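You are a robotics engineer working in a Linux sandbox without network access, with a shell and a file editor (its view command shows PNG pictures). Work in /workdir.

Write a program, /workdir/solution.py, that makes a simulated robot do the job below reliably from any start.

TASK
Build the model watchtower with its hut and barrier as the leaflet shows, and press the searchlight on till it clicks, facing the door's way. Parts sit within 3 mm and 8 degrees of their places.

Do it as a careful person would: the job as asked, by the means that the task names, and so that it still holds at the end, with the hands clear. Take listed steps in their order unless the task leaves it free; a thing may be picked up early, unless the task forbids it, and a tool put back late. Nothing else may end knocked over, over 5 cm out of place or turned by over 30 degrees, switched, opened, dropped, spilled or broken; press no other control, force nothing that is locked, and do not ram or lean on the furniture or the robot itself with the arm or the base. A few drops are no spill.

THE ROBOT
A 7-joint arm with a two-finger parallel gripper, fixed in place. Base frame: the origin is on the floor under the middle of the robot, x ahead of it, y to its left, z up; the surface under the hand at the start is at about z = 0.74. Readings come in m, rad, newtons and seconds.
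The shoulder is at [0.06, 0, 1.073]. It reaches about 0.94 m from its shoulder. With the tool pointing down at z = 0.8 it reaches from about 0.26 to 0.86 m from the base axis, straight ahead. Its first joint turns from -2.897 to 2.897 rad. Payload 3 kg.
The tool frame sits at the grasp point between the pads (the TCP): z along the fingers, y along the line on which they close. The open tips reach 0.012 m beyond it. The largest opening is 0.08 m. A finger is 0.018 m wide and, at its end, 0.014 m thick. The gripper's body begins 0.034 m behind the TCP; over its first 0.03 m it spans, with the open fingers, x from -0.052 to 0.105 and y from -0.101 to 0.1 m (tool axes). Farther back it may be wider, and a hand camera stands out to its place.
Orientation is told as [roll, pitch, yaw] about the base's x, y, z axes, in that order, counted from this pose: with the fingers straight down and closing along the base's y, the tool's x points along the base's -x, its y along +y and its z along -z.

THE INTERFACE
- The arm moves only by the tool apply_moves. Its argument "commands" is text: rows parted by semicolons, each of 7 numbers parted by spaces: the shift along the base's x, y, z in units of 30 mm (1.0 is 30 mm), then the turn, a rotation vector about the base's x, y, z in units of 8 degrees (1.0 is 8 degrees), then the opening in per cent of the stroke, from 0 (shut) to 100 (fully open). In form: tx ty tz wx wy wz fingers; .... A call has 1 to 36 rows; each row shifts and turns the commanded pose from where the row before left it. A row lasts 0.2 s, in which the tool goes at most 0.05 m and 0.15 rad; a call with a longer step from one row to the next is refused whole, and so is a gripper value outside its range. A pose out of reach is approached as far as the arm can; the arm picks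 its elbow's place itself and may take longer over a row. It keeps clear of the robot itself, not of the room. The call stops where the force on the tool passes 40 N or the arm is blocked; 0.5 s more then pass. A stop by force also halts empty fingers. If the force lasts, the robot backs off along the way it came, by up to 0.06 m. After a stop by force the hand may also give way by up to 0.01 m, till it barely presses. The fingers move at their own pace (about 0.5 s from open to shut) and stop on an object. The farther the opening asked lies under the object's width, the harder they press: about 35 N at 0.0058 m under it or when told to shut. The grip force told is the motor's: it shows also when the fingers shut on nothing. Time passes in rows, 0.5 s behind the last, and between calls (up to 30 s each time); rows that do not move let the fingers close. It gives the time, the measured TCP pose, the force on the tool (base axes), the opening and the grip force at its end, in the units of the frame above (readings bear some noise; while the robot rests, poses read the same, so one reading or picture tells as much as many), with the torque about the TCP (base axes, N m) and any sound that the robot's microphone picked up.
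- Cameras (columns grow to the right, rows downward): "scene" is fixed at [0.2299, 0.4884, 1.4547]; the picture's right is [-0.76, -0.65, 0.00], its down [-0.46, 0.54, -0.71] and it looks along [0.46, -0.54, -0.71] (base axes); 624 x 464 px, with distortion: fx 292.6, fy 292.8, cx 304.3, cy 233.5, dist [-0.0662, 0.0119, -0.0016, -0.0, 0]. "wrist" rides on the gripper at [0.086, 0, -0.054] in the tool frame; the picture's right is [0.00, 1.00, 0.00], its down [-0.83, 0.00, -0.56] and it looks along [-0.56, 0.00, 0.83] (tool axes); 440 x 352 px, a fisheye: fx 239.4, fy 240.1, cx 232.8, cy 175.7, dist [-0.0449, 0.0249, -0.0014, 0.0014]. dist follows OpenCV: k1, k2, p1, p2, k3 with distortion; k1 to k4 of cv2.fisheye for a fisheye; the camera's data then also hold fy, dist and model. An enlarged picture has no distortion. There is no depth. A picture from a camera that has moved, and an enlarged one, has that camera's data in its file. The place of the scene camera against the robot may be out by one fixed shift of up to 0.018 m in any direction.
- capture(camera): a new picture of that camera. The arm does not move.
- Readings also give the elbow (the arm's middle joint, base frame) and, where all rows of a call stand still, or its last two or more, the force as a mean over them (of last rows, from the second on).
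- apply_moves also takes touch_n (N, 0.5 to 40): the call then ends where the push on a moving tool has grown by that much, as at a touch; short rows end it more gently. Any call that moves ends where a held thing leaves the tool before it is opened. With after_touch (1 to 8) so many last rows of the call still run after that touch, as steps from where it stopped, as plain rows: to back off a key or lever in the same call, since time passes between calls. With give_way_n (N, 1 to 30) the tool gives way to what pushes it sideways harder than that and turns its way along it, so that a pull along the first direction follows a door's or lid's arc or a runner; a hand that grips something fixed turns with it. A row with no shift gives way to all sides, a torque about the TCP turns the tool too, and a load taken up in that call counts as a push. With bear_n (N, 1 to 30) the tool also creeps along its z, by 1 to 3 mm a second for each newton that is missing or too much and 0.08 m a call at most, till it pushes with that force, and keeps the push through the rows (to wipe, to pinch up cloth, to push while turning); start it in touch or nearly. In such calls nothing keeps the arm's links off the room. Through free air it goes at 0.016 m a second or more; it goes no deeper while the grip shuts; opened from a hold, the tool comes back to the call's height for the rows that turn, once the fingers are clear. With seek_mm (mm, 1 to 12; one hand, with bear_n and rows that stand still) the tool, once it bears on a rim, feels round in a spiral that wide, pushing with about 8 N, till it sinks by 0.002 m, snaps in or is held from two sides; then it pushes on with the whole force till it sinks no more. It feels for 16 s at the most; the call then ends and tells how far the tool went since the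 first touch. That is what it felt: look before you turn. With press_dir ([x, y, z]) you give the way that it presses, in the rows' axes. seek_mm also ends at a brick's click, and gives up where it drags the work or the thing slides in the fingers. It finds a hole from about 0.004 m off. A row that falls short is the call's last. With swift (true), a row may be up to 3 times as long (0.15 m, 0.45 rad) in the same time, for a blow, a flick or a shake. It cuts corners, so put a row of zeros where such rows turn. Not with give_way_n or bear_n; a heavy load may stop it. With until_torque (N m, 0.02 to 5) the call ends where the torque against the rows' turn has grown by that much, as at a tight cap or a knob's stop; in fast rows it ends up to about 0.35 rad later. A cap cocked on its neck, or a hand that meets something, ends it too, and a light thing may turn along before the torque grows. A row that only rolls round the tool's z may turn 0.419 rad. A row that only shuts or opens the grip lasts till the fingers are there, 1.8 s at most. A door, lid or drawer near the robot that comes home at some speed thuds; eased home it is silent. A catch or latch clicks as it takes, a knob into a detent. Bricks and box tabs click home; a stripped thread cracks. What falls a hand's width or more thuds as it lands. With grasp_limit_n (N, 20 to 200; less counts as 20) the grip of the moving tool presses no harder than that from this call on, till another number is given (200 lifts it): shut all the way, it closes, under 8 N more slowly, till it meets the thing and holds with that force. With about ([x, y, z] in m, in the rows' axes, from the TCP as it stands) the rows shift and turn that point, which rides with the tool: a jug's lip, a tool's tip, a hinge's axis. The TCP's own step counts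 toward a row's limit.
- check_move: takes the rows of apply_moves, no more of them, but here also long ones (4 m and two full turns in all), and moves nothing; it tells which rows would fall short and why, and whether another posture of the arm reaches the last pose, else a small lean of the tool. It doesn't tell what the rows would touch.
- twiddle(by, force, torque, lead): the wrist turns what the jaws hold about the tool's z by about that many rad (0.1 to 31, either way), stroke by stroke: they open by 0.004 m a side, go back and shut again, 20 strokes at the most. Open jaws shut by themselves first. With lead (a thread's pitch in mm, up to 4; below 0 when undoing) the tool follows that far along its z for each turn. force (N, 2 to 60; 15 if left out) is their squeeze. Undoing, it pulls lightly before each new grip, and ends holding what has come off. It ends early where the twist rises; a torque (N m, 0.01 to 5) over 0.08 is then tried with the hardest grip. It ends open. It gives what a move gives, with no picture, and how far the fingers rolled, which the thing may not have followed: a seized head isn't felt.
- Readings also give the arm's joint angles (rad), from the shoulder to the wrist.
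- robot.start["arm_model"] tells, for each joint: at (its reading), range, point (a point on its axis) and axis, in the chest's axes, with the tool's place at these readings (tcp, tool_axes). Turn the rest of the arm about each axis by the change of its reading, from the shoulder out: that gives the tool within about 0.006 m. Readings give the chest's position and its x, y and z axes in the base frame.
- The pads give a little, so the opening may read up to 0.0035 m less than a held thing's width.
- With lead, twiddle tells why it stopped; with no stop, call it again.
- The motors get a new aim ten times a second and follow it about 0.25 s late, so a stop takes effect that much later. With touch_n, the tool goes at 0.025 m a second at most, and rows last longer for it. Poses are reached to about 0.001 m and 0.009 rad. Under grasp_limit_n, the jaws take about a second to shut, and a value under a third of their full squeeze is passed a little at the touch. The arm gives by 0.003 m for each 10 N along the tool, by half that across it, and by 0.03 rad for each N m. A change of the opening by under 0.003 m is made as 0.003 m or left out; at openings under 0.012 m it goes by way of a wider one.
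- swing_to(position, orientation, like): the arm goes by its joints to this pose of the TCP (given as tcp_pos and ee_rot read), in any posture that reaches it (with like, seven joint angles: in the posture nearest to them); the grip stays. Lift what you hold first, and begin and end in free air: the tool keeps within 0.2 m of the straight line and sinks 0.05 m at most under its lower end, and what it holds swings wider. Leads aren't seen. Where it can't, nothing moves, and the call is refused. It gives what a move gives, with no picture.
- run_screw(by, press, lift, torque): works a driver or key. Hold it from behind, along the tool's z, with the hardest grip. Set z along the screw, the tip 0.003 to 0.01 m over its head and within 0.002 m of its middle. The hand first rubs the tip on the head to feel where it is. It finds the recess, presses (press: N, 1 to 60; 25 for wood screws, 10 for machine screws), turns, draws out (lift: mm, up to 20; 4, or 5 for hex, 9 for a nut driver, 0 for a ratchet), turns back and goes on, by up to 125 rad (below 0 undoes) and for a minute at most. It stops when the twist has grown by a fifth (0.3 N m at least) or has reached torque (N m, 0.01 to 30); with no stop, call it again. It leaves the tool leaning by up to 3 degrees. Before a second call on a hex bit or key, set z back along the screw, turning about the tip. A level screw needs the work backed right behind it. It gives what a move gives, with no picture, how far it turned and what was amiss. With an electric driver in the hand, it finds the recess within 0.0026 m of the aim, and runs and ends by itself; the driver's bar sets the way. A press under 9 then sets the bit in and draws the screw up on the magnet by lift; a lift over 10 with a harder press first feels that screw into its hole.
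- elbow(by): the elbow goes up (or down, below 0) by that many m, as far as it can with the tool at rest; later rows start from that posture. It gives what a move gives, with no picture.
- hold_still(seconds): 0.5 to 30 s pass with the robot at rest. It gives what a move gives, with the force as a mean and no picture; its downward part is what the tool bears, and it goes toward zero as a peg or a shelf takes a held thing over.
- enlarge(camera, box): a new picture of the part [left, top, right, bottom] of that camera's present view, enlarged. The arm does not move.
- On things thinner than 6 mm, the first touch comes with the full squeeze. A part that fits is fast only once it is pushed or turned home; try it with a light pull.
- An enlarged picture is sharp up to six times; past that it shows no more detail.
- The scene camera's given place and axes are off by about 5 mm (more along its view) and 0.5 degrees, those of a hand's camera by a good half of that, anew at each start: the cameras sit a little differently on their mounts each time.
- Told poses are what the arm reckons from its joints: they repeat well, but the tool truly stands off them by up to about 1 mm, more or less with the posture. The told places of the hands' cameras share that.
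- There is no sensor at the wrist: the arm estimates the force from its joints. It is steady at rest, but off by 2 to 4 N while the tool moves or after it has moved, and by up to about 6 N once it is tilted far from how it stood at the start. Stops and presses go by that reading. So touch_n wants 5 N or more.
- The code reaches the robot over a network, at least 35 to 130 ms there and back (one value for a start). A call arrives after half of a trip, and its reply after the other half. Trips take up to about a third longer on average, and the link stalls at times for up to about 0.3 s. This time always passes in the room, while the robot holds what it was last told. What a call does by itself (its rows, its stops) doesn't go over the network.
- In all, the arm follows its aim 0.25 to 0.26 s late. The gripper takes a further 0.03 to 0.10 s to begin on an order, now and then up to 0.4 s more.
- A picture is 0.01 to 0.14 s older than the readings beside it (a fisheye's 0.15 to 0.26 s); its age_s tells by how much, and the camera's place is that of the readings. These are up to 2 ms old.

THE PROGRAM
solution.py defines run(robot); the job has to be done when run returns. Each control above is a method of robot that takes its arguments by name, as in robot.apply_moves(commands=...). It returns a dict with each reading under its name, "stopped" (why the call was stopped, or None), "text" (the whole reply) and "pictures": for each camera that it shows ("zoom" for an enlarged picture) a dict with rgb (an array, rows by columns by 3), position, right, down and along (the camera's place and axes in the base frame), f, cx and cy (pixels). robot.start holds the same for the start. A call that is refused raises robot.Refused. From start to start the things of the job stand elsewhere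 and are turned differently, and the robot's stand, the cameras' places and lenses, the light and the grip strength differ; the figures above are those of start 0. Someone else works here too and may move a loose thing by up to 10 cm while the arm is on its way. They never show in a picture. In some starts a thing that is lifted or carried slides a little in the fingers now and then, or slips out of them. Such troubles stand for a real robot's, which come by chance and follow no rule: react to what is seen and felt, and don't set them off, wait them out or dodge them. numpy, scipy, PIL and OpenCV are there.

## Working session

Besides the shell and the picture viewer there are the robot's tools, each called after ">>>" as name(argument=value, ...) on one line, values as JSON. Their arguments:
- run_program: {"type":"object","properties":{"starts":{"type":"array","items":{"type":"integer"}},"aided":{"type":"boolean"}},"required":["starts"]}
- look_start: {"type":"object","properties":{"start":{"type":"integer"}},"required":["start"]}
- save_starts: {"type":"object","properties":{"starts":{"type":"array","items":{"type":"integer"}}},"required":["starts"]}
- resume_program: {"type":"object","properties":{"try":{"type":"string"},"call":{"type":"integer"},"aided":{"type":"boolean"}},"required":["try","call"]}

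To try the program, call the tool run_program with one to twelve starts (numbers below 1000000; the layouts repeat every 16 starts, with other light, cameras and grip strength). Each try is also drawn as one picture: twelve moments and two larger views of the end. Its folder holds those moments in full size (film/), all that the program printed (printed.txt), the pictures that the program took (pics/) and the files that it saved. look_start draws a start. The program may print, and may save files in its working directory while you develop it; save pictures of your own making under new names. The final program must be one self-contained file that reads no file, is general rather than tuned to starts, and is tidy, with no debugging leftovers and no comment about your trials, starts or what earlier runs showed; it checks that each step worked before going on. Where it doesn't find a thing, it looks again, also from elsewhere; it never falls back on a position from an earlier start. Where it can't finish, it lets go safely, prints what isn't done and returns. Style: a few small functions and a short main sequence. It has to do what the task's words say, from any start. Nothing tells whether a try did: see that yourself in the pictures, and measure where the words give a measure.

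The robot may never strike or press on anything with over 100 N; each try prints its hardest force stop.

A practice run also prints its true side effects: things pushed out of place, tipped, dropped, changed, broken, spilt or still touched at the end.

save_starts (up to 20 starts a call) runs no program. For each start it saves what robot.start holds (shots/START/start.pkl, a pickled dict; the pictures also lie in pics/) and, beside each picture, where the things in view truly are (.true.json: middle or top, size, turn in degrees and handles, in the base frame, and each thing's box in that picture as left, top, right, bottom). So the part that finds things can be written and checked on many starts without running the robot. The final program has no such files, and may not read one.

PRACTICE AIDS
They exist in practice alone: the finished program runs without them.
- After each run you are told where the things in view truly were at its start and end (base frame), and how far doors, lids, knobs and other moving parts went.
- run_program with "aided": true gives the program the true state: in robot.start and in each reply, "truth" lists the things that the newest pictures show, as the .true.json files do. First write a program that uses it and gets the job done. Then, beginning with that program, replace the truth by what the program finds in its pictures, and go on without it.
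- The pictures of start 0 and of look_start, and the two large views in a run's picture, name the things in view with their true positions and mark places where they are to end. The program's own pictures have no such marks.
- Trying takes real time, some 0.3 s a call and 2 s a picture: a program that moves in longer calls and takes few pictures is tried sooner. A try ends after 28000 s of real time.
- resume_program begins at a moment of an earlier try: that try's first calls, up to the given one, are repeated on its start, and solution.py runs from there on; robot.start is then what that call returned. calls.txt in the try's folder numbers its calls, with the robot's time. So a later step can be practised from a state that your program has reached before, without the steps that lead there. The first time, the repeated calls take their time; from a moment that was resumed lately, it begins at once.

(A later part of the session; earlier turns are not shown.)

View /workdir/tmp_ims.png

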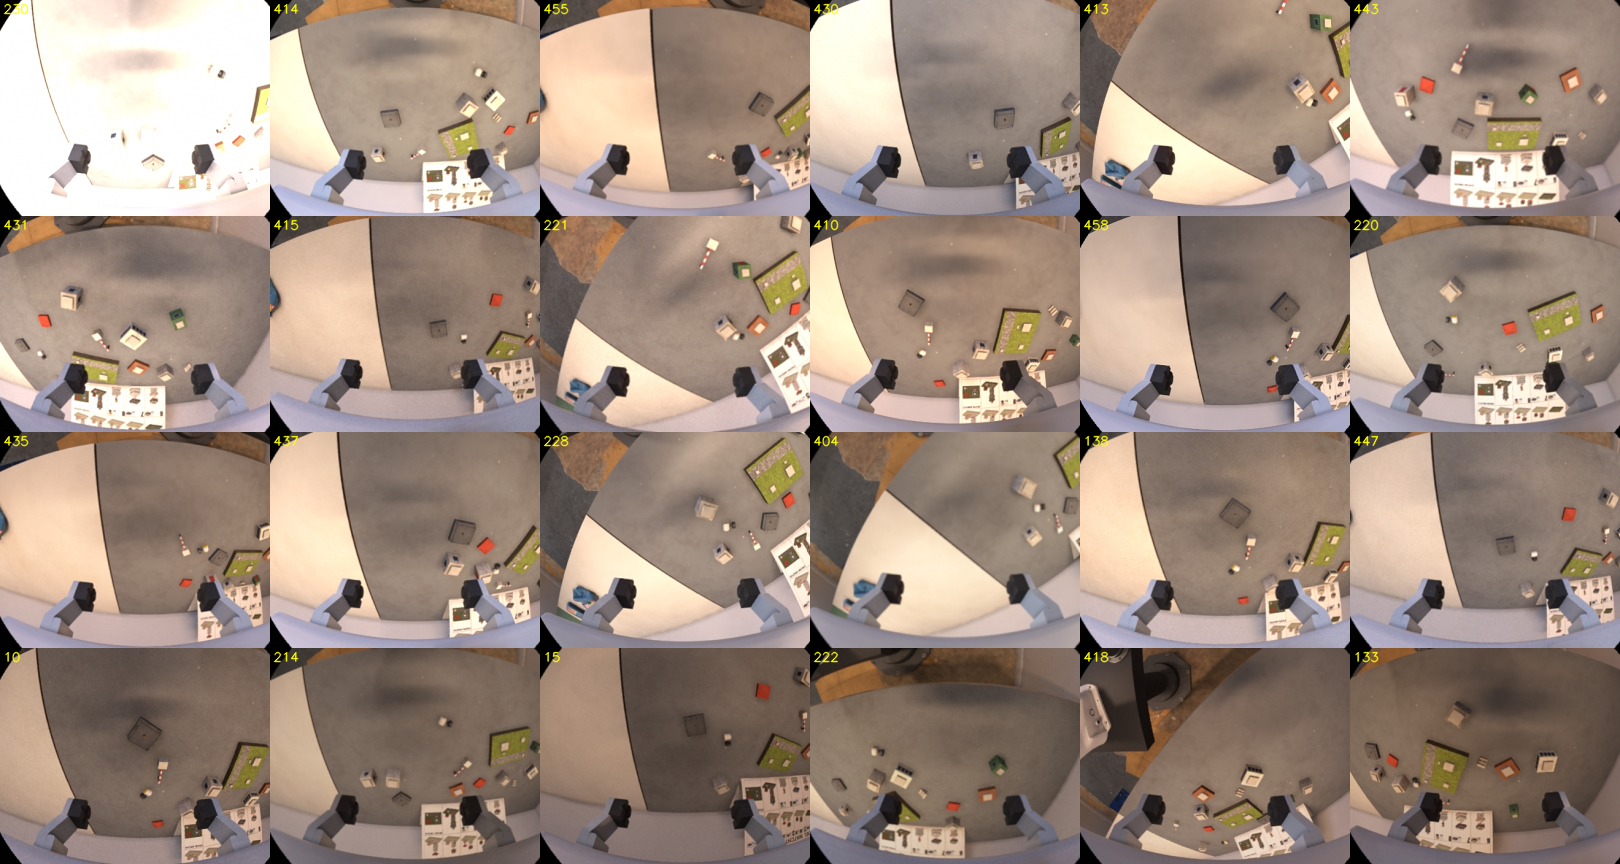

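```bash
cd /workdir; cat src/8_build.py; cat src/4_arm.py
```

```text
# ---------------------------------------------------------------- taking and putting

IN_HAND = np.array([5 * MM, 1.5 * MM, 5 * MM, 1 * DEG, 8 * DEG, 1 * DEG])
STANDING = np.array([4 * MM, 4 * MM, 1.5 * MM, 0.3 * DEG, 0.3 * DEG, 4 * DEG])
SIDEWAYS = [frame((0, y * MM, 0)) for y in (0, -3, 3)]
SLIDES = [frame((x * MM, 0, z * MM), (0, turn * DEG, 0))
          for x, z, turn in itertools.product((-5, 0, 5), (-5, 0, 5, 10), (-24, -12, 0, 12, 24))]
FEELERS = np.array([(0, 0), (1.5, 0), (-1.5, 0), (0, 1.5), (0, -1.5), (3, 0), (-3, 0)]) * MM


def note(*words):
    pass


def approach(bench, tool, posture):
    """Travels to stand back from a tool pose, in the posture meant for it."""
    bench.travel(backed(tool), bench.arm.solve([backed(tool)], posture)[0][0])
    bench.mind_forearm(tool)


def let_go(bench, opening):
    """Opens the fingers just enough and draws them back along their length."""
    bench.arm.set_fingers(opening)
    bench.held = None
    bench.arm.follow([backed(bench.arm.tool)], stride=0.015)
    bench.arm.set_fingers(STROKE)


def sight(bench, part, plan):
    """Looks at the part from close by; tells if, as far as can be seen, it lies as the plan supposed."""
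    pose = bench.poses[part]
    bench.arm.set_fingers(STROKE)
    approach(bench, pose @ plan.grasp, plan.postures[0])
    views = [bench.snap(bench.middle(part), part.shape.radius + 0.015)]
    if edge_support(part.shape, pose, views)[1] < 0.04:
        return True
    tilting = 1 if on_foot(pose) else 8
    seen = relocated(part.shape, pose, views, 6 * MM, STANDING * [1, 1, 0.3, tilting, tilting, 1])
    note("take", part, pose, seen, views)
    if match(part.shape, seen, views) < 0.5:
        bench.lose(part, bench.middle(part))
        raise Trouble(f"the {part.name} is not where it was")
    bench.poses[part] = grounded(part, seen)
    gap, turn = apart(seen, pose)
    return gap < 4 * MM and turn < 5 * DEG


def pinch(bench, part, plan):
    """Goes in from the near look and shuts the fingers; tells if nothing was in their way."""
    arm, tool = bench.arm, bench.poses[part] @ plan.grasp
    arm.set_fingers(plan.taking)
    stopped = arm.follow([backed(tool, BACK * 0.75), tool], stride=5 * MM, touch_n=10)
    if not stopped:
        arm.set_fingers(plan.span - 0.015)
    note("grip", part, arm.width - plan.span, arm.state)
    return not stopped


def drag(bench, part, plan):
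    """Pulls the part over the table to the plan's goal, where it has to be found anew."""
    if pinch(bench, part, plan):
        bench.arm.follow([plan.goal @ plan.grasp], stride=5 * MM, touch_n=12)
    bench.lose(part, bench.arm.tool[:3, 3])
    let_go(bench, plan.taking)


def grip(bench, part, plan):
    """Takes the part in the fingers and checks its width."""
    arm = bench.arm
    if not pinch(bench, part, plan) or abs(arm.width - plan.span + MM) > 3 * MM:
        bench.lose(part, bench.middle(part))
        let_go(bench, max(plan.taking, arm.width + 6 * MM))
        raise Trouble(f"the fingers did not close on the {part.name}")
    bench.held, bench.grasp, bench.span = part, inverse(bench.poses.pop(part)) @ arm.tool, plan.span


def find_in_fingers(bench, view):
    """Learns how the held part sits in the fingers, unless it is hidden; if it seems to have slid, searches wider."""
    shape, tool = bench.held.shape, bench.arm.tool
    guess, fits = tool @ inverse(bench.grasp), []
    if edge_support(shape, guess, [view])[1] < 0.06:
        return
    for slides in (SIDEWAYS, SLIDES):
        fits += [fitted(shape, tool @ slide @ inverse(bench.grasp), [view], IN_HAND, tool) for slide in slides]
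        seen = max(fits, key=lambda pose: evidence(shape, pose, [view]) - 2 * apart(pose, guess)[0])
        if match(shape, seen, [view]) > 0.7:
            break
    note("held", bench.held, guess, seen, [view])
    if match(shape, seen, [view]) < 0.45:
        raise Trouble(f"the {bench.held.name} cannot be made out in the fingers")
    bench.grasp = inverse(seen) @ tool
    view.screens = [(other, seen if other is shape else pose) for other, pose in view.screens]


def look_down(bench, goal):
    """Looks at the held part and at what it is to stand on, and learns how it sits in the fingers."""
    part = bench.held
    middle, below = carry(bench.arm.tool @ inverse(bench.grasp), part.shape.middle), carry(goal, (0, 0, -0.01))
    view = bench.snap((middle + below) / 2, max(part.shape.radius, 0.04) + np.linalg.norm(middle - below) / 2)
    find_in_fingers(bench, view)
    return view


def find_support(bench, support, view):
    """The pose in which a view shows a built part. If the model has been pushed a little, notes that."""
    noted = bench.poses[support]
    seen = fitted(support.shape, noted, [view], STANDING)
    if match(support.shape, seen, [view]) < 0.62:
        shifted = relocated(support.shape, noted, [view], 12 * MM, STANDING, np.array([-2, 0, 2]) * DEG)
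        seen = shifted if match(support.shape, shifted, [view]) > 0.62 else seen
    note("support", support, noted, seen, [view])
    confirmed, total = edge_support(support.shape, seen, [view])
    if confirmed < (0.3 if support is ROOF else 0.55) * total - 0.03:
        raise Trouble(f"the {support.name} is not where it was")
    if apart(seen, noted)[0] > 2.5 * MM:
        bench.shift_model(support, seen)
    return seen


def goal_of(bench, plan):
    """The goal of the held part, with the model where it is now known to be."""
    seats = bench.held.alike(bench.seat(bench.held)) if plan.final else [plan.goal]
    return min(seats, key=lambda seat: apart(seat, plan.goal)[1])


def line_up(bench, plan):
    """Takes the held part to where the camera sees it and its goal; gives the goal as the picture shows it."""
    part, goal = bench.held, goal_of(bench, plan)
    approach(bench, raised(goal, hover_of(part, plan)) @ bench.grasp, plan.postures[1])
    view = look_down(bench, goal)
    if plan.final:
        link = inverse(bench.poses[part.under]) @ goal
        goal = levelled(find_support(bench, part.under, view) @ link)
    if bench.slack(hand(goal_of(bench, plan) @ bench.grasp, plan.leaving), cloud_of(bench.poses)) < -3.5 * MM:
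        raise Trouble(f"the {part.name} has slid too far in the fingers")
    return goal


def refined(bench, plan, goal):
    """The goal after another look from just above it, if that shows enough of the part below."""
    view = look_down(bench, goal)
    if not plan.final:
        return goal
    support = bench.held.under
    link = inverse(bench.poses[support]) @ goal_of(bench, plan)
    seen = fitted(support.shape, goal @ inverse(link), [view], STANDING / 3)
    note("support", support, goal @ inverse(link), seen, [view])
    return levelled(seen @ link) if edge_support(support.shape, seen, [view])[0] > 0.1 else goal


def hover_of(part, plan):
    return (part.peg_height if plan.final else 0) + 3 * MM


def lower(bench, plan, turn):
    """Sets the held part down, feeling for the peg in a cross that is turned so far; tells if it went down."""
    arm, part, hover = bench.arm, bench.held, hover_of(bench.held, plan)
    force, entered, steps = (15, 6.5 * MM, 0.7 * FEELERS) if part is LAMP and plan.final else (10, 2.8 * MM, FEELERS)
    goal = line_up(bench, plan)
    above = raised(goal, hover + 8 * MM) @ bench.grasp
    stopped = arm.follow([backed(above, 0.04), above, raised(above, -8 * MM)], stride=5 * MM, touch_n=12)
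    bench.check()
    for step in [] if stopped else steps:
        goal = refined(bench, plan, goal)
        cross = spin(bearing(goal[:3, 3] - carry(arm.tool, CAMERA[:3, 3])) + turn)
        tool = frame(carry(cross, (*step, 0))) @ goal @ bench.grasp
        note("aim", part, difference(arm.tool, raised(tool, hover)))
        stopped = arm.follow([raised(tool, hover - MM), raised(tool, -10 * MM)], stride=1.5 * MM, touch_n=force)
        note("down", part, stopped, difference(tool, arm.tool), arm.state)
        bench.check()
        height = arm.tool[2, 3] - tool[2, 3]
        if height > -7 * MM and (height < entered or not plan.final):
            return True
        bench.move([raised(arm.tool, max(hover - height, 2 * MM))])
        if not -7 * MM < height < hover - 0.5 * MM:
            break
    bench.move([raised(arm.tool, 5 * MM), backed(raised(arm.tool, 5 * MM))], stride=0.015)
    return False


def ease_off(arm):
    """Takes back what the arm has given under its push."""
    if arm.upthrust > 5:
        arm.follow([raised(arm.tool, arm.upthrust * 0.27 * MM)], stride=3 * MM)


def push_till_click(arm):
    """Pushes down, a little harder each time, till a click is heard or the push is firm."""
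    for _ in range(15):
        if arm.clicked or arm.upthrust > 31 or arm.follow([raised(arm.tool, -1.5 * MM)], stride=MM):
            break
        note("push", arm.upthrust, arm.tool[2, 3], arm.clicked)


def press(bench):
    """Presses on the searchlight, which sits on its pin, with the shut fingertips."""
    arm = bench.arm
    tops = [raised(bench.seat(LAMP), 0.05) @ spin(quarter * np.pi / 2) @ DOWN for quarter in range(4)]
    joints, ease = arm.postures(tops)
    top = tops[ease.argmax()]
    approach(bench, top, joints[ease.argmax()])
    arm.set_fingers(0)
    arm.follow([raised(top, 0.02), top], stride=3 * MM, touch_n=8)
    push_till_click(arm)
    arm.follow([backed(top)], stride=0.01)
    arm.set_fingers(STROKE)


def verify(bench, part):
    if astray(bench, part):
        bench.lose(part, bench.middle(part))
        raise Trouble(f"the {part.name} does not sit where it should")


def put(bench, plan):
    """Sets the held part down at the plan's goal and lets go."""
    arm, part = bench.arm, bench.held
    arm.clicked = False
    if not any(lower(bench, plan, turn * DEG) for turn in (0, 60, 120)):
        raise Trouble(f"the {part.name} does not go down")
    if part is LAMP and plan.final:
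        push_till_click(arm)
    ease_off(arm)
    bench.poses[part] = bench.seat(part) if plan.final else plan.goal
    let_go(bench, plan.leaving)
    if not plan.final:
        verify(bench, part)


def tip_out(bench, plan):
    """Holds the part leaning just over the table and lets it settle on a better side, to be found anew."""
    tool = plan.goal @ bench.grasp
    approach(bench, raised(tool, 0.01), plan.postures[1])
    bench.arm.follow([raised(tool, 0.01), tool], stride=4 * MM, touch_n=10)
    bench.check()
    bench.lose(bench.held, tool[:3, 3])
    let_go(bench, plan.leaving)


def put_back(bench, tool, plan):
    """Sets the held part down where the tool took it or, failing that, right below the hand."""
    arm, part = bench.arm, bench.held
    try:
        approach(bench, raised(tool, 0.02), plan.postures[0])
        arm.follow([raised(tool, 0.02), raised(tool, -0.01)], stride=4 * MM, touch_n=10)
    except Trouble:
        arm.follow([raised(arm.tool, TABLE - arm.tool[2, 3])], stride=5 * MM, touch_n=8)
    bench.lose(part, arm.tool[:3, 3])
    let_go(bench, plan.taking)


def carry_out(bench, part, plan):
    """Takes the part and puts it as planned. Whatever happens, the hand ends empty."""
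    grip(bench, part, plan)
    taken = bench.arm.tool
    try:
        bench.move([raised(taken, LIFT)], stride=0.02)
        (tip_out if plan.tipped else put)(bench, plan)
    finally:
        if bench.held:
            put_back(bench, taken, plan)


# ---------------------------------------------------------------- the job

def seated(bench, part):
    """Whether a part is known to be on its seat; the searchlight may still stand high on its pin."""
    if part not in bench.poses or part.under not in bench.built:
        return False
    gap, turn = part.off(bench.poses[part], bench.seat(part))
    return gap < (8 if part is LAMP else 4) * MM and turn < 7 * DEG


def candidates(bench, due):
    """Parts worth carrying now: those that the model would shut in and the one due, each before its neighbours."""
    if due not in bench.poses:
        raise Trouble(f"the {due.name} is not to be seen")
    loose = [part for part in STEPS if part in bench.poses and part not in bench.built]
    for wanted in [part for part in loose if part is not due and shut_in(bench, part)] + [due]:
        gaps = {part: np.linalg.norm(bench.middle(part) - bench.middle(wanted)) for part in loose}
        yield from (part for part in sorted(loose, key=gaps.get) if gaps[part] < 0.15)
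    bench.impasses[due] += 1
    raise Trouble(f"no grasp reaches the {due.name}")


def move_one(bench, due):
    """Moves one part once, for the sake of the part that is due."""
    for part in candidates(bench, due):
        plan = next_carry(bench, part)
        note("plan", part, plan)
        if plan:
            bench.failures[part, plan.family] += 0.5
            if sight(bench, part, plan):
                (drag if plan.dragged else carry_out)(bench, part, plan)
            return


def advance(bench):
    """Finds what is lost, moves a part if need be, and checks off the part that is due once it sits."""
    find_lost(bench)
    due = next(part for part in STEPS if part not in bench.built)
    if not seated(bench, due):
        move_one(bench, due)
    if seated(bench, due):
        bench.poses[due] = bench.seat(due)
        if due is LAMP and not bench.arm.clicked:
            press(bench)
        verify(bench, due)
        bench.built.append(due)


def build(bench):
    """Works till all parts sit, looking the model over after any trouble and at the end."""
    for part in STEPS:
        if part not in bench.poses:
            bench.lose(part, bench.middle(BASE) - 0.16 * bench.poses[LEAFLET][:3, 1])
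    doubt, idle = False, 0
    while idle < 16:
        count = len(bench.built)
        try:
            if doubt or LAMP in bench.built:
                review(bench)
            doubt = False
            if len(bench.built) > len(STEPS):
                return
            advance(bench)
        except (Trouble, bench.arm.robot.Refused) as trouble:
            note("TROUBLE", trouble)
            print(f"Trying anew: {trouble}.")
            doubt = True
        idle = 0 if len(bench.built) > count else idle + 1
    raise Trouble("many tries in a row brought no part to its seat")


def run(robot):
    bench = Bench(robot)
    try:
        find_base(bench)
        find_leaflet(bench)
        calibrate(bench)
        build(bench)
    except (Trouble, robot.Refused) as trouble:
        print(f"Giving up: {trouble}.")
    undone = [part.name for part in STEPS if part not in bench.built]
    print(f"Not in place: {', '.join(undone)}." if undone else "All parts are in place.")
    if not undone and not bench.arm.clicked:
        print("The searchlight was pressed, but not heard to click.")


# ---------------------------------------------------------------- the arm

DOWN = np.diag([-1.0, 1, -1, 1])
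STROKE = 0.08
TWIST = 2  # the joint that leans the elbow aside
SWEEP = 1.95  # turned farther, the first joint takes the elbow to the posts behind the robot
SHORT = "it fell short"


class Arm:
    """The robot's kinematics, its moves and its newest readings."""

    def __init__(self, robot):
        model, chest = robot.start["arm_model"], np.array(robot.start["chest position"])
        self.robot, self.state = robot, robot.start
        self.rest, self.limits = np.array(model["at"]), np.array(model["range"])
        self.points, self.axes = np.array(model["point"]) + chest, unit(np.array(model["axis"]))
        self.limits[0] = self.limits[0].clip(-SWEEP, SWEEP)
        self.rest_tool = self.tool
        self.opening, self.clicked = STROKE, False

    @property
    def tool(self):
        return frame(self.state["tcp_pos"], Rotation.from_euler("xyz", self.state["ee_rot"]).as_rotvec()) @ DOWN

    @property
    def joints(self):
        return np.array(self.state["joint angles"])

    @property
    def width(self):
        return self.state["gripper_width"]

    @property
    def upthrust(self):
        return self.state["contact_force"][2]

    def chain(self, joints):
        """Points and axes of the joints, and the tool's poses, for rows of joint angles."""
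        pose, points, axes = np.tile(np.eye(4), (len(joints), 1, 1)), [], []
        for point, axis, angles in zip(self.points, self.axes, (joints - self.rest).T):
            points.append(pose[:, :3, :3] @ point + pose[:, :3, 3])
            axes.append(pose[:, :3, :3] @ axis)
            step = np.tile(np.eye(4), (len(joints), 1, 1))
            step[:, :3, :3] = Rotation.from_rotvec(np.outer(angles, axis)).as_matrix()
            step[:, :3, 3] = point - step[:, :3, :3] @ point
            pose = pose @ step
        return np.stack(points, 1), np.stack(axes, 1), pose @ self.rest_tool

    def solve(self, tools, seeds):
        """Joint angles near the seeds, with the upper arm twisted as in them, that reach the tool poses.

        Also tells how far (rad) they stay from stops and stretched-out postures; below 0 is out of reach.
        """
        tools = np.array(tools)
        joints = np.array(np.broadcast_to(seeds, (len(tools), 7)))
        for _ in range(25):
            points, axes, reached = self.chain(joints)
            turn = Rotation.from_matrix(tools[:, :3, :3] @ reached[:, :3, :3].transpose(0, 2, 1)).as_rotvec()
            error = np.c_[tools[:, :3, 3] - reached[:, :3, 3], 0.3 * turn]
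            levers = np.dstack([np.cross(axes, reached[:, None, :3, 3] - points), 0.3 * axes])
            levers[:, TWIST] = 0
            step = np.linalg.solve(levers @ levers.transpose(0, 2, 1) + 1e-4 * np.eye(7), levers @ error[..., None])
            joints += step[..., 0] / np.maximum(1, np.abs(step).max(1) / 0.5)
            if np.abs(step).max() < 1e-3:
                break
        return joints, np.where(np.abs(error).max(1) < MM, self.ease(joints), -1)

    def ease(self, joints):
        ease = np.minimum(joints - self.limits[:, 0], self.limits[:, 1] - joints).min(1)
        return np.minimum(ease, np.minimum(joints[:, 3] - 0.55, joints[:, 5] - 0.15))

    def postures(self, tools, twists=(0, 0.7, -0.7, 1.2, -1.2)):
        """Joint angles and ease for tool poses; the elbow is up, and leans aside only where that helps."""
        tools = np.array(tools)
        best, most = np.zeros((len(tools), 7)), np.full(len(tools), -np.inf)
        for twist in twists:
            hard = np.flatnonzero(most < 0.2)
            if len(hard):
                seeds = np.tile([0, 0.3 + abs(twist) / 2, twist, 1.9, 0, 1.1, 0], (len(hard), 1))
                wrists = tools[hard, :3, 3] - 0.21 * tools[hard, :3, 2] - self.points[0]
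                seeds[:, 0] = bearing(wrists.T) - bearing(self.chain(seeds)[0][0, 5] - self.points[0])
                seeds[:, 6] = bearing(self.chain(seeds)[2][:, :3, 1].T) - bearing(tools[hard, :3, 1].T)
                joints, ease = self.solve(tools[hard], seeds)
                joints = wrapped(joints - self.limits.mean(1)) + self.limits.mean(1)
                ease = np.where(ease == -1, -1, self.ease(joints))
                better = ease > most[hard] + 0.05
                best[hard[better]], most[hard[better]] = joints[better], ease[better]
        return best, most

    def link_balls(self, joints):
        """Middles of balls, 0.06 m in radius, that cover the forearm, its bulge and the wrist."""
        points, axes, tool = (a[0] for a in self.chain(joints[None]))
        spine = np.vstack([np.linspace(points[3], points[5], 9), np.linspace(points[5], carry(tool, (0, 0, -0.21)), 3)])
        return np.vstack([spine, spine[4:9] + 0.04 * axes[5], spine[5:9] + 0.08 * axes[5]])

    def follow(self, poses, stride=0.04, **options):
        """Moves through the poses and comes to rest; tells why it stopped short, if it did."""
        rows = []
        for start, end in zip([self.tool, *poses], poses):
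            shift, turn = difference(start, end)
            count = int(max(np.linalg.norm(shift) / stride, np.linalg.norm(turn) / 0.13)) + 1
            rows += [np.r_[shift / 0.03, turn / (8 * DEG)] / count] * count
        rows.append(np.zeros(6))
        for first in range(0, len(rows), 36):
            text = ";".join(" ".join(f"{v:.4f}" for v in (*row, 100 * self.opening / STROKE))
                            for row in rows[first:first + 36])
            self.state = self.robot.apply_moves(commands=text, **options)
            self.clicked |= any(sound in str(self.state.get("heard")) for sound in ("snap", "click"))
            if self.state["stopped"]:
                return self.state["stopped"]
        gap, turn = apart(poses[-1], self.tool) if poses else (0, 0)
        return SHORT if gap > 8 * MM or turn > 3 * DEG else None

    def swing(self, pose, joints):
        """Goes to a pose by the joints, ending in that posture; where that is refused, along the same way by rows."""
        turned = Rotation.from_matrix((pose @ DOWN)[:3, :3]).as_euler("xyz")
        try:
            self.state = self.robot.swing_to(position=pose[:3, 3].tolist(), orientation=turned.tolist(),
                                             like=joints.tolist())
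        except self.robot.Refused:
            return self.follow([*self.chain(np.linspace(self.joints, joints, 14)[1:-1])[2], pose])
        return self.state["stopped"]

    def set_fingers(self, opening):
        self.opening = float(np.clip(opening, 0, STROKE))
        self.follow([])

    def picture(self, point, radius):
        """An enlarged wrist picture of the ball about this point."""
        lens = self.robot.start["pictures"]["wrist"]
        local = carry(inverse(self.tool @ CAMERA), point)
        slant = np.arctan2(np.linalg.norm(local[:2]), local[2])
        size = np.array(lens["rgb"].shape[1::-1])
        half = np.clip(lens["f"] * np.arctan(radius / np.linalg.norm(local)), 36, 140)
        middle = np.clip(unit(local[:2]) * slant * lens["f"] + [lens["cx"], lens["cy"]], half, size - half)
        box = [int(v) for v in (*(middle - half), *(middle + half))]
        return self.robot.enlarge(camera="wrist", box=box)["pictures"]["zoom"]
```

```bash
cd /workdir; cat src/6_plan.py; cat dev/mk.sh; grep -v "^ *$" runs/046_start224/log.txt | tail -40 | cut -c1-200
```

```text
# ---------------------------------------------------------------- choosing grasps

Grasps = collections.namedtuple("Grasps", "tools spans costs families")
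Carry = collections.namedtuple("Carry", "grasp span family goal taking leaving postures final dragged tipped",
                               defaults=[False] * 3)
PAD = np.array([(x, 0, z) for x in np.linspace(-8, 8, 9) for z in np.linspace(-7, 11, 10)]) * MM
HAND_CORNERS = np.vstack([carry(pose, shape.corners) for shape, pose in hand(np.eye(4), 0.05)])
BACK, LIFT = 0.06, 0.04


def backed(tool, distance=BACK):
    return tool @ frame((0, 0, -distance))


@functools.cache
def grasps_of(part):
    """Tool poses in the part's axes whose pads sit well; those of a family differ only by a shift."""
    found, families = [], itertools.count()
    for axis, (low, high), rectangles in part.grips:
        faces = np.array(rectangles) * MM
        least, most = faces[..., 0].min(0), faces[..., 1].max(0)
        step = np.clip((most - least).min() / 12, 1.5 * MM, 4 * MM)
        places = np.array([(least[0] / 2 + most[0] / 2 + across * step, height) for across in range(-7, 8)
                           for height in np.arange(least[1] - 6 * MM, most[1] + 10 * MM, step)])
        for sign, tilt in itertools.product((0, np.pi), np.arange(-180, 180, 10) * DEG):
            facing, family = spin((axis - 1) * np.pi / 2 + sign) @ frame(turn=(0, tilt, 0)) @ DOWN, next(families)
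            pads = (places[:, None] + np.delete(carry(facing, PAD), axis, axis=1))[:, :, None]
            shares = ((pads >= faces[..., 0]) & (pads <= faces[..., 1])).all(3).any(2).mean(1)
            for place, share in zip(places, shares / shares.max()):
                cost = 3 * (1 - share) ** 2 + 100 * abs(place[0]) + 15 * abs(place[1] - 0.7 * most[1])
                if share > 0.3 and cost < 3:
                    tool = facing.copy()
                    tool[:3, 3] = np.insert(place, axis, (low + high) / 2 * MM)
                    found.append((tool, (high - low) * MM, cost, family))
    return Grasps(*map(np.array, zip(*sorted(found, key=lambda grasp: grasp[2]))))


class Site:
    """A pose of a part, and what it costs to take it or leave it there with each of the wanted grasps.

    The palm and the arm are to have the spare room on top of their usual one.
    """

    def __init__(self, bench, part, pose, others, wanted=True, spare=0):
        self.bench, self.pose, self.grasps, self.spare = bench, pose, grasps_of(part), spare
        self.cloud = np.vstack([others, np.pad(carry(pose, part.shape.cloud), ((0, 0), (0, 1)))])
        self.tools = pose @ self.grasps.tools
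        self.strain, self.joints = np.full(len(self.tools), np.inf), np.zeros((len(self.tools), 7))
        self.tried = {}
        ups = self.tools[:, 2]
        usable = wanted & ((ups[:, :3] @ HAND_CORNERS.T).min(1) + ups[:, 3] > TABLE + 1.6 * MM) & (ups[:, 2] < 0.01)
        if usable.any():
            numbers, firsts, family = np.unique(self.grasps.families[usable], return_index=True, return_inverse=True)
            tools = self.tools[usable][firsts]
            joints, ease = bench.arm.postures(tools)
            for near in (backed(tools), raised(tools, LIFT)):
                ease = np.minimum(ease, bench.arm.solve(near, joints)[1] + 0.1)
            tilts = np.arccos(-tools[:, 2, 2].clip(-1, 1))
            strain = 1.5 * tilts ** 2 + 8 * np.maximum(0, 0.25 - ease) + 0.5 * np.abs(joints[:, TWIST])
            strain += [bench.failures[part, number] for number in numbers]
            self.strain[usable], self.joints[usable] = np.where(ease > 0.02, strain, np.inf)[family], joints[family]

    def room(self, index, shape, opening=0):
        """The least room round the palm and arm, or round the fingers, at a grasp and on the ways to it and from it."""
        tool, room = self.tools[index], np.inf
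        for near in (tool, backed(tool, BACK / 3), backed(tool, BACK * 2 / 3), backed(tool), raised(tool, LIFT / 2)):
            bodies = [body for body in hand(near, opening) if body[0] is shape]
            joints = self.joints[index] if shape is PALM and near is tool else None
            room = min(room, self.bench.slack(bodies, self.cloud, joints) - (self.spare if shape is PALM else 0))
            if room <= 0:
                break
        return room

    def squeeze(self, index):
        """The cost of cramped room at a grasp, and the opening to use. Strikes off near grasps that must fail too."""
        if index not in self.tried:
            best = np.inf, 0
            in_reach = self.bench.arm.solve(self.tools[[index]], self.joints[index])[1] > 0
            room = palm = self.room(index, PALM) if in_reach else 0
            for more, cost in ((6 * MM, 2), (10 * MM, 0.5), (16 * MM, 0)):
                opening = self.grasps.spans[index] + more
                room = self.room(index, FINGER, opening) if room > 0 else room
                if room > 0:
                    cost += 3 * max(0, 1 - (palm + self.spare) / (8 * MM)) + 3 * max(0, 1 - room / (2.5 * MM))
                    best = min(best, (cost, opening))
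            if best[0] == np.inf:
                near = np.linalg.norm(self.tools[:, :3, 3] - self.tools[index, :3, 3], axis=1) <= -room
                self.strain[near & (self.grasps.families == self.grasps.families[index])] = np.inf
            self.tried[index] = best
        return self.tried[index]


def best_carry(source, targets, thrift=0.5):
    """A cheap grasp that serves both at the source and at one of the targets, or None."""
    grasps = source.grasps
    costs = np.array([grasps.costs + source.strain + target.strain
                      + 0.1 * np.abs(source.joints - target.joints).max(1) for target in targets])
    least, best = np.inf, None
    for number, index in zip(*np.unravel_index(np.argsort(costs, axis=None), costs.shape)):
        cost, target = costs[number, index], targets[number]
        if cost == np.inf or best and cost >= least - thrift:
            break
        if source.strain[index] + target.strain[index] < np.inf and cost + target.squeeze(index)[0] < least:
            (here, taking), (there, leaving) = source.squeeze(index), target.squeeze(index)
            if cost + here + there < least:
                least = cost + here + there
                best = Carry(grasps.tools[index], grasps.spans[index], grasps.families[index], target.pose,
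                             taking, leaving, (source.joints[index], target.joints[index]))
    return best


def passable_carry(bench, part, source, targets):
    """The best carry for which the arm, with the part in its fingers, has a clear way; or None."""
    laden = copy.copy(bench)
    laden.held, laden.poses = part, {other: pose for other, pose in bench.poses.items() if other is not part}
    while plan := best_carry(source, targets):
        laden.grasp = plan.grasp
        tools = [raised(source.pose @ plan.grasp, LIFT), backed(raised(plan.goal, 0.01) @ plan.grasp)]
        if laden.way_between(tools, bench.arm.solve(tools, plan.postures)[0]):
            return plan
        for target in targets:
            target.strain[source.grasps.families == plan.family] = np.inf
    return None


def usable(site):
    return best_carry(site, [site], np.inf) is not None


def source_at(bench, part, pose):
    """The site where a part is taken. If there is room, the searchlight's rounded drum goes well within the pads."""
    tools = grasps_of(part).tools
    across, _, along = np.einsum("nij,ni->jn", tools[:, :3, :3], DRUM[:3, 3] - tools[:, :3, 3])
    for wanted in [(np.abs(across) < 5.5 * MM) & (along < 7.7 * MM), True] if part is LAMP else [True]:
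        source = Site(bench, part, pose, cloud_of(bench.obstacles, part), wanted)
        if usable(source):
            break
    return source


def poses_at_step(bench, part):
    """Where things will be when it is this part's turn."""
    poses = bench.obstacles
    for earlier in STEPS[:STEPS.index(part)]:
        if earlier not in bench.built:
            poses[earlier] = poses[earlier.under] @ earlier.seat
    return poses


def free_places(bench, part):
    """Bare places on the table, handy for the arm, as fresh views show them."""
    things = cloud_of({other: pose for other, pose in bench.poses.items() if other not in (part, WALLS, SCENE_CAMERA)})
    grid = np.array([(x, y, -0.01) for x in np.arange(-0.2, 0.21, 0.02) for y in np.arange(-0.2, 0.21, 0.02)])
    for tile in sorted(bench.tiles(bench.middle(BASE)), key=lambda tile: abs(np.hypot(*tile[:2]) - 0.55))[:4]:
        for view in bench.look(tile, 0.22, distance=0.4, slant=18 * DEG, target=ANYTHING):
            edges, places = unrest(view)[1], tile + grid
            bare = np.all([plain_share(view, edges, places, radius)[0] > 0.95 for radius in (0.01, 0.03, 0.05)], axis=0)
            places = places[bare & bench.on_table(places, 0.11)]
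            rooms = cdist(places[:, :2], things[::5, :2]).min(1, initial=1)
            merits = np.minimum(rooms, 0.14) - 0.6 * np.abs(np.hypot(*places[:, :2].T) - 0.58)
            for _ in range(3):
                if len(places) and merits.max() > -1:
                    place = places[merits.argmax()]
                    merits[np.linalg.norm(places - place, axis=1) < 0.08] = -1
                    yield place


def leanings(part, pose):
    """The part rolled toward upright, the farthest first, and held just over a level top through the origin."""
    rolled = [pose @ frame(turn=axis * angle * DEG) for axis in np.eye(3)[:2] for angle in range(-120, 121, 10)]
    for leaning in sorted(rolled, key=lambda leaning: -leaning[2, 2]):
        if leaning[2, 2] > pose[2, 2] + 0.6 and part is not LAMP:
            corners = carry(leaning, part.shape.corners)
            yield frame((*-corners[:, :2].mean(0), 0.01 - corners[:, 2].min())) @ leaning


def turnings(place, pose):
    """A pose about the origin, taken to a place and turned all round."""
    return [frame(place) @ spin(turn) @ pose for turn in np.arange(0, 360, 60) * DEG]


def stopover(bench, part, source, seats, later):
    """A carry to a free place from which the part can go to its seat, or at least is easier to set upright."""
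    now, upright = cloud_of(bench.obstacles, part), source.pose[2, 2]
    takeable, seatable = source.strain < np.inf, np.any([seat.strain < np.inf for seat in seats], axis=0)
    rests = sorted((same for rest in part.rests() for same in part.alike(rest)[:4 if rest[2, 2] < 0.99 else 1]),
                   key=lambda rest: -rest[2, 2])
    better = [rest for rest in rests if rest[2, 2] > upright + 0.2]
    level = [rest for rest in rests if abs(rest[2, 2] - upright) <= 0.2]
    places = []
    for place in free_places(bench, part):
        places.append(place)
        for rest, turn in itertools.product(better + level, np.arange(0, 360, 30) * DEG):
            pose = frame(place) @ spin(bearing(place) + turn) @ rest
            if best_carry(Site(bench, part, pose, later, seatable), seats, np.inf):
                plan = passable_carry(bench, part, source, [Site(bench, part, pose, now, takeable)])
                if plan:
                    return plan
    higher = [Site(bench, part, goal, now) for place in places[:2] for rest in better for goal in turnings(place, rest)]
    leaning = list(leanings(part, source.pose))
    for poses, onward in ((better, []), (leaning, []), (level, higher), (level, [])):
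        for place, pose in itertools.product(places, poses):
            targets = [Site(bench, part, goal, now, takeable) for goal in turnings(place, pose)
                       if not onward or best_carry(source_at(bench, part, goal), onward, np.inf)]
            plan = targets and passable_carry(bench, part, source, targets)
            if plan:
                return plan._replace(tipped=poses is leaning)
    return None


def pinches(part, pose, least):
    """Outward-leaning tool poses, with widths, that close squarely or not on at least this area of two flanks."""
    points, normals = carry(pose, part.shape.spots), part.shape.normals @ pose[:3, :3].T
    middle, found = carry(pose, part.shape.middle), []
    for turn, tilt, roll, short, rise in itertools.product(range(-60, 61, 10), (20, 30, 40, 50), (0, np.pi),
                                                           (0, 5, 10, 16, 24), (17, 20, 25, 31, 38, 46)):
        leaning = spin(bearing(middle) + turn * DEG) @ frame((-short * MM, 0, 0), (0, -tilt * DEG, 0))
        tool = frame((*middle[:2], TABLE + rise * MM)) @ leaning @ spin(roll) @ DOWN
        x, y, z = carry(inverse(tool), points).T
        between = (np.abs(x) < 9 * MM) & (np.abs(z - 2 * MM) < 9 * MM)
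        squareness = (np.outer((1, -1), normals[between] @ tool[:3, 1]) - 0.8).clip(0) / 0.2
        area = squareness.sum(1).min() * part.shape.pitch ** 2
        if area > least:
            found.append((area, tool @ frame((0, (y[between].min() + y[between].max()) / 2, 0)), np.ptp(y[between])))
    return [(tool, width) for _, tool, width in sorted(found, key=lambda pinch: -pinch[0])]


def dragging(bench, part):
    """A way to pinch a far part that no true grasp reaches and to drag it a little toward the robot, or None."""
    pose, cloud, others = bench.poses[part], cloud_of(bench.obstacles), cloud_of(bench.obstacles, part)
    found = pinches(part, pose, 50 * MM ** 2 / (1 + bench.impasses[part])) if np.hypot(*pose[:2, 3]) > 0.7 else []
    joints, ease = bench.arm.postures([tool for tool, _ in found]) if found else ([], np.zeros(0))
    for number in np.flatnonzero(ease > 0.02):
        (tool, width), posture, family = found[number], joints[number], -1 - number
        opening = min(width + 14 * MM, STROKE)
        rooms = (bench.slack(hand(backed(tool, way), opening), cloud, posture) for way in np.linspace(0, BACK, 4))
        if bench.failures[part, family] or any(room < 0 for room in rooms):
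            continue
        for turn in (0, 30, -30, 60, -60):
            shifts = [frame(carry(spin(bearing(pose[:, 3]) + turn * DEG), (-way, 0, 0))) for way in (0.02, 0.04, 0.06)]
            ends = bench.arm.solve([shift @ tool for shift in shifts], posture)[0]
            moved = [hand(shift @ tool, opening) + [(part.shape, raised(shift @ pose, 4 * MM))] for shift in shifts]
            if all(bench.slack(bodies, others, end) > 0 for bodies, end in zip(moved, ends)):
                return Carry(inverse(pose) @ tool, width, family, shifts[-1] @ pose, opening, opening,
                             (posture, ends[-1]), dragged=True)
    return None


def seats_of(bench, part, poses):
    """The part's seat, turned in all ways that serve, with as much spare room for the hand as is to be had."""
    fit_to_press = part is not LAMP or grasps_of(part).tools[:, 2, 2] < -np.cos(25 * DEG)
    for spare in np.array([3, 1.5, 0, -1.5, -3]) * MM:
        seats = [Site(bench, part, pose, cloud_of(poses, part), fit_to_press, spare)
                 for pose in part.alike(poses[part.under] @ part.seat)]
        if any(map(usable, seats)):
            break
    return seats


def next_carry(bench, part):
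    """The next carry of a part: to its seat if it is its turn and one grasp serves, else to a stopover or nearer."""
    poses = poses_at_step(bench, part)
    source, seats = source_at(bench, part, bench.poses[part]), seats_of(bench, part, poses)
    due = all(earlier in bench.built for earlier in STEPS[:STEPS.index(part)])
    direct = due and passable_carry(bench, part, source, seats)
    if direct:
        return direct._replace(final=True)
    return stopover(bench, part, source, seats, cloud_of(poses, part)) if usable(source) else dragging(bench, part)


def shut_in(bench, part):
    """Whether the model, once built up to this part's step, would keep the arm from the part."""
    return not usable(Site(bench, part, bench.poses[part], cloud_of(poses_at_step(bench, part), part)))
#!/bin/bash
cd /workdir
if [ "$1" = final ]; then
  cat src/*.py | python -c "
import sys,re
s=sys.stdin.read().replace('def note(*words):\n    pass\n\n\n','')
print(re.sub(r'(?m)^ *note\(.*\n','',s),end='')" > solution.py
else cat src/*.py dev/debug.py > solution.py; fi
python -c "import ast;ast.parse(open('solution.py').read())"
Trying anew: no grasp reaches the pointed roof.
267 470s seen tower base [0.1 0.8 0.9] [ 0.  -0.   0.2] m0.91/2.32 [660.4 323.7 756.1] 
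268 470s after door storey [0.8 1.5 0.4] [ 0.  -0.1  0.2] m0.84/0.62 [679.1 360.4 792.4] 
269 470s after sentry hut [0.8 1.6 0.9] [ 0.2 -0.5  0.4] m0.85/0.50 [691.4 278.  787.4] 
269 470s plan pointed roof None cpu111
269 470s TROUBLE no grasp reaches the pointed roof
Trying anew: no grasp reaches the pointed roof.
271 474s seen tower base [0.1 0.8 0.9] [ 0.  -0.   0.2] m0.92/2.32 [660.4 323.6 756.1] 
272 474s after door storey [0.7 1.6 0.9] [ 0.1 -0.2  0.2] m0.85/0.62 [678.9 360.5 792.9] 
273 474s after sentry hut [0.8 1.6 0.9] [ 0.2 -0.5  0.4] m0.86/0.50 [691.4 278.  787.4] 
273 474s plan pointed roof None cpu116
273 474s TROUBLE no grasp reaches the pointed roof
Traceback (most recent call last):
  File "solution.py", line 1782, in build
    advance(bench)
    ~~~~~~~^^^^^^^
  File "solution.py", line 1759, in advance
    move_one(bench, due)
    ~~~~~~~~^^^^^^^^^^^^
  File "solution.py", line 1744, in move_one
    for part in candidates(bench, due):
                ~~~~~~~~~~^^^^^^^^^^^^
  File "solution.py", line 1739, in candidates
    raise Trouble(f"no grasp reaches the {due.name}")
<run_path>.Trouble: no grasp reaches the pointed roof
During handling of the above exception, another exception occurred:
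Traceback (most recent call last):
  File "solution.py", line 1871, in run
    try: _run(_Robot(robot))
         ~~~~^^^^^^^^^^^^^^^
  File "solution.py", line 1797, in run
    build(bench)
    ~~~~~^^^^^^^
  File "solution.py", line 1784, in build
    note("TROUBLE", trouble)
    ~~~~^^^^^^^^^^^^^^^^^^^^
  File "solution.py", line 1844, in note
    if sum(x[0]=='#' for x in _SUM)>=7: raise SystemError('dev limit')
                                        ^^^^^^^^^^^^^^^^^^^^^^^^^^^^^^
SystemError: dev limit
```

>>> save_starts(starts=[230])

```text
shots/230: start.pkl, pics/000_scene.true.json, pics/000_wrist.true.json
```

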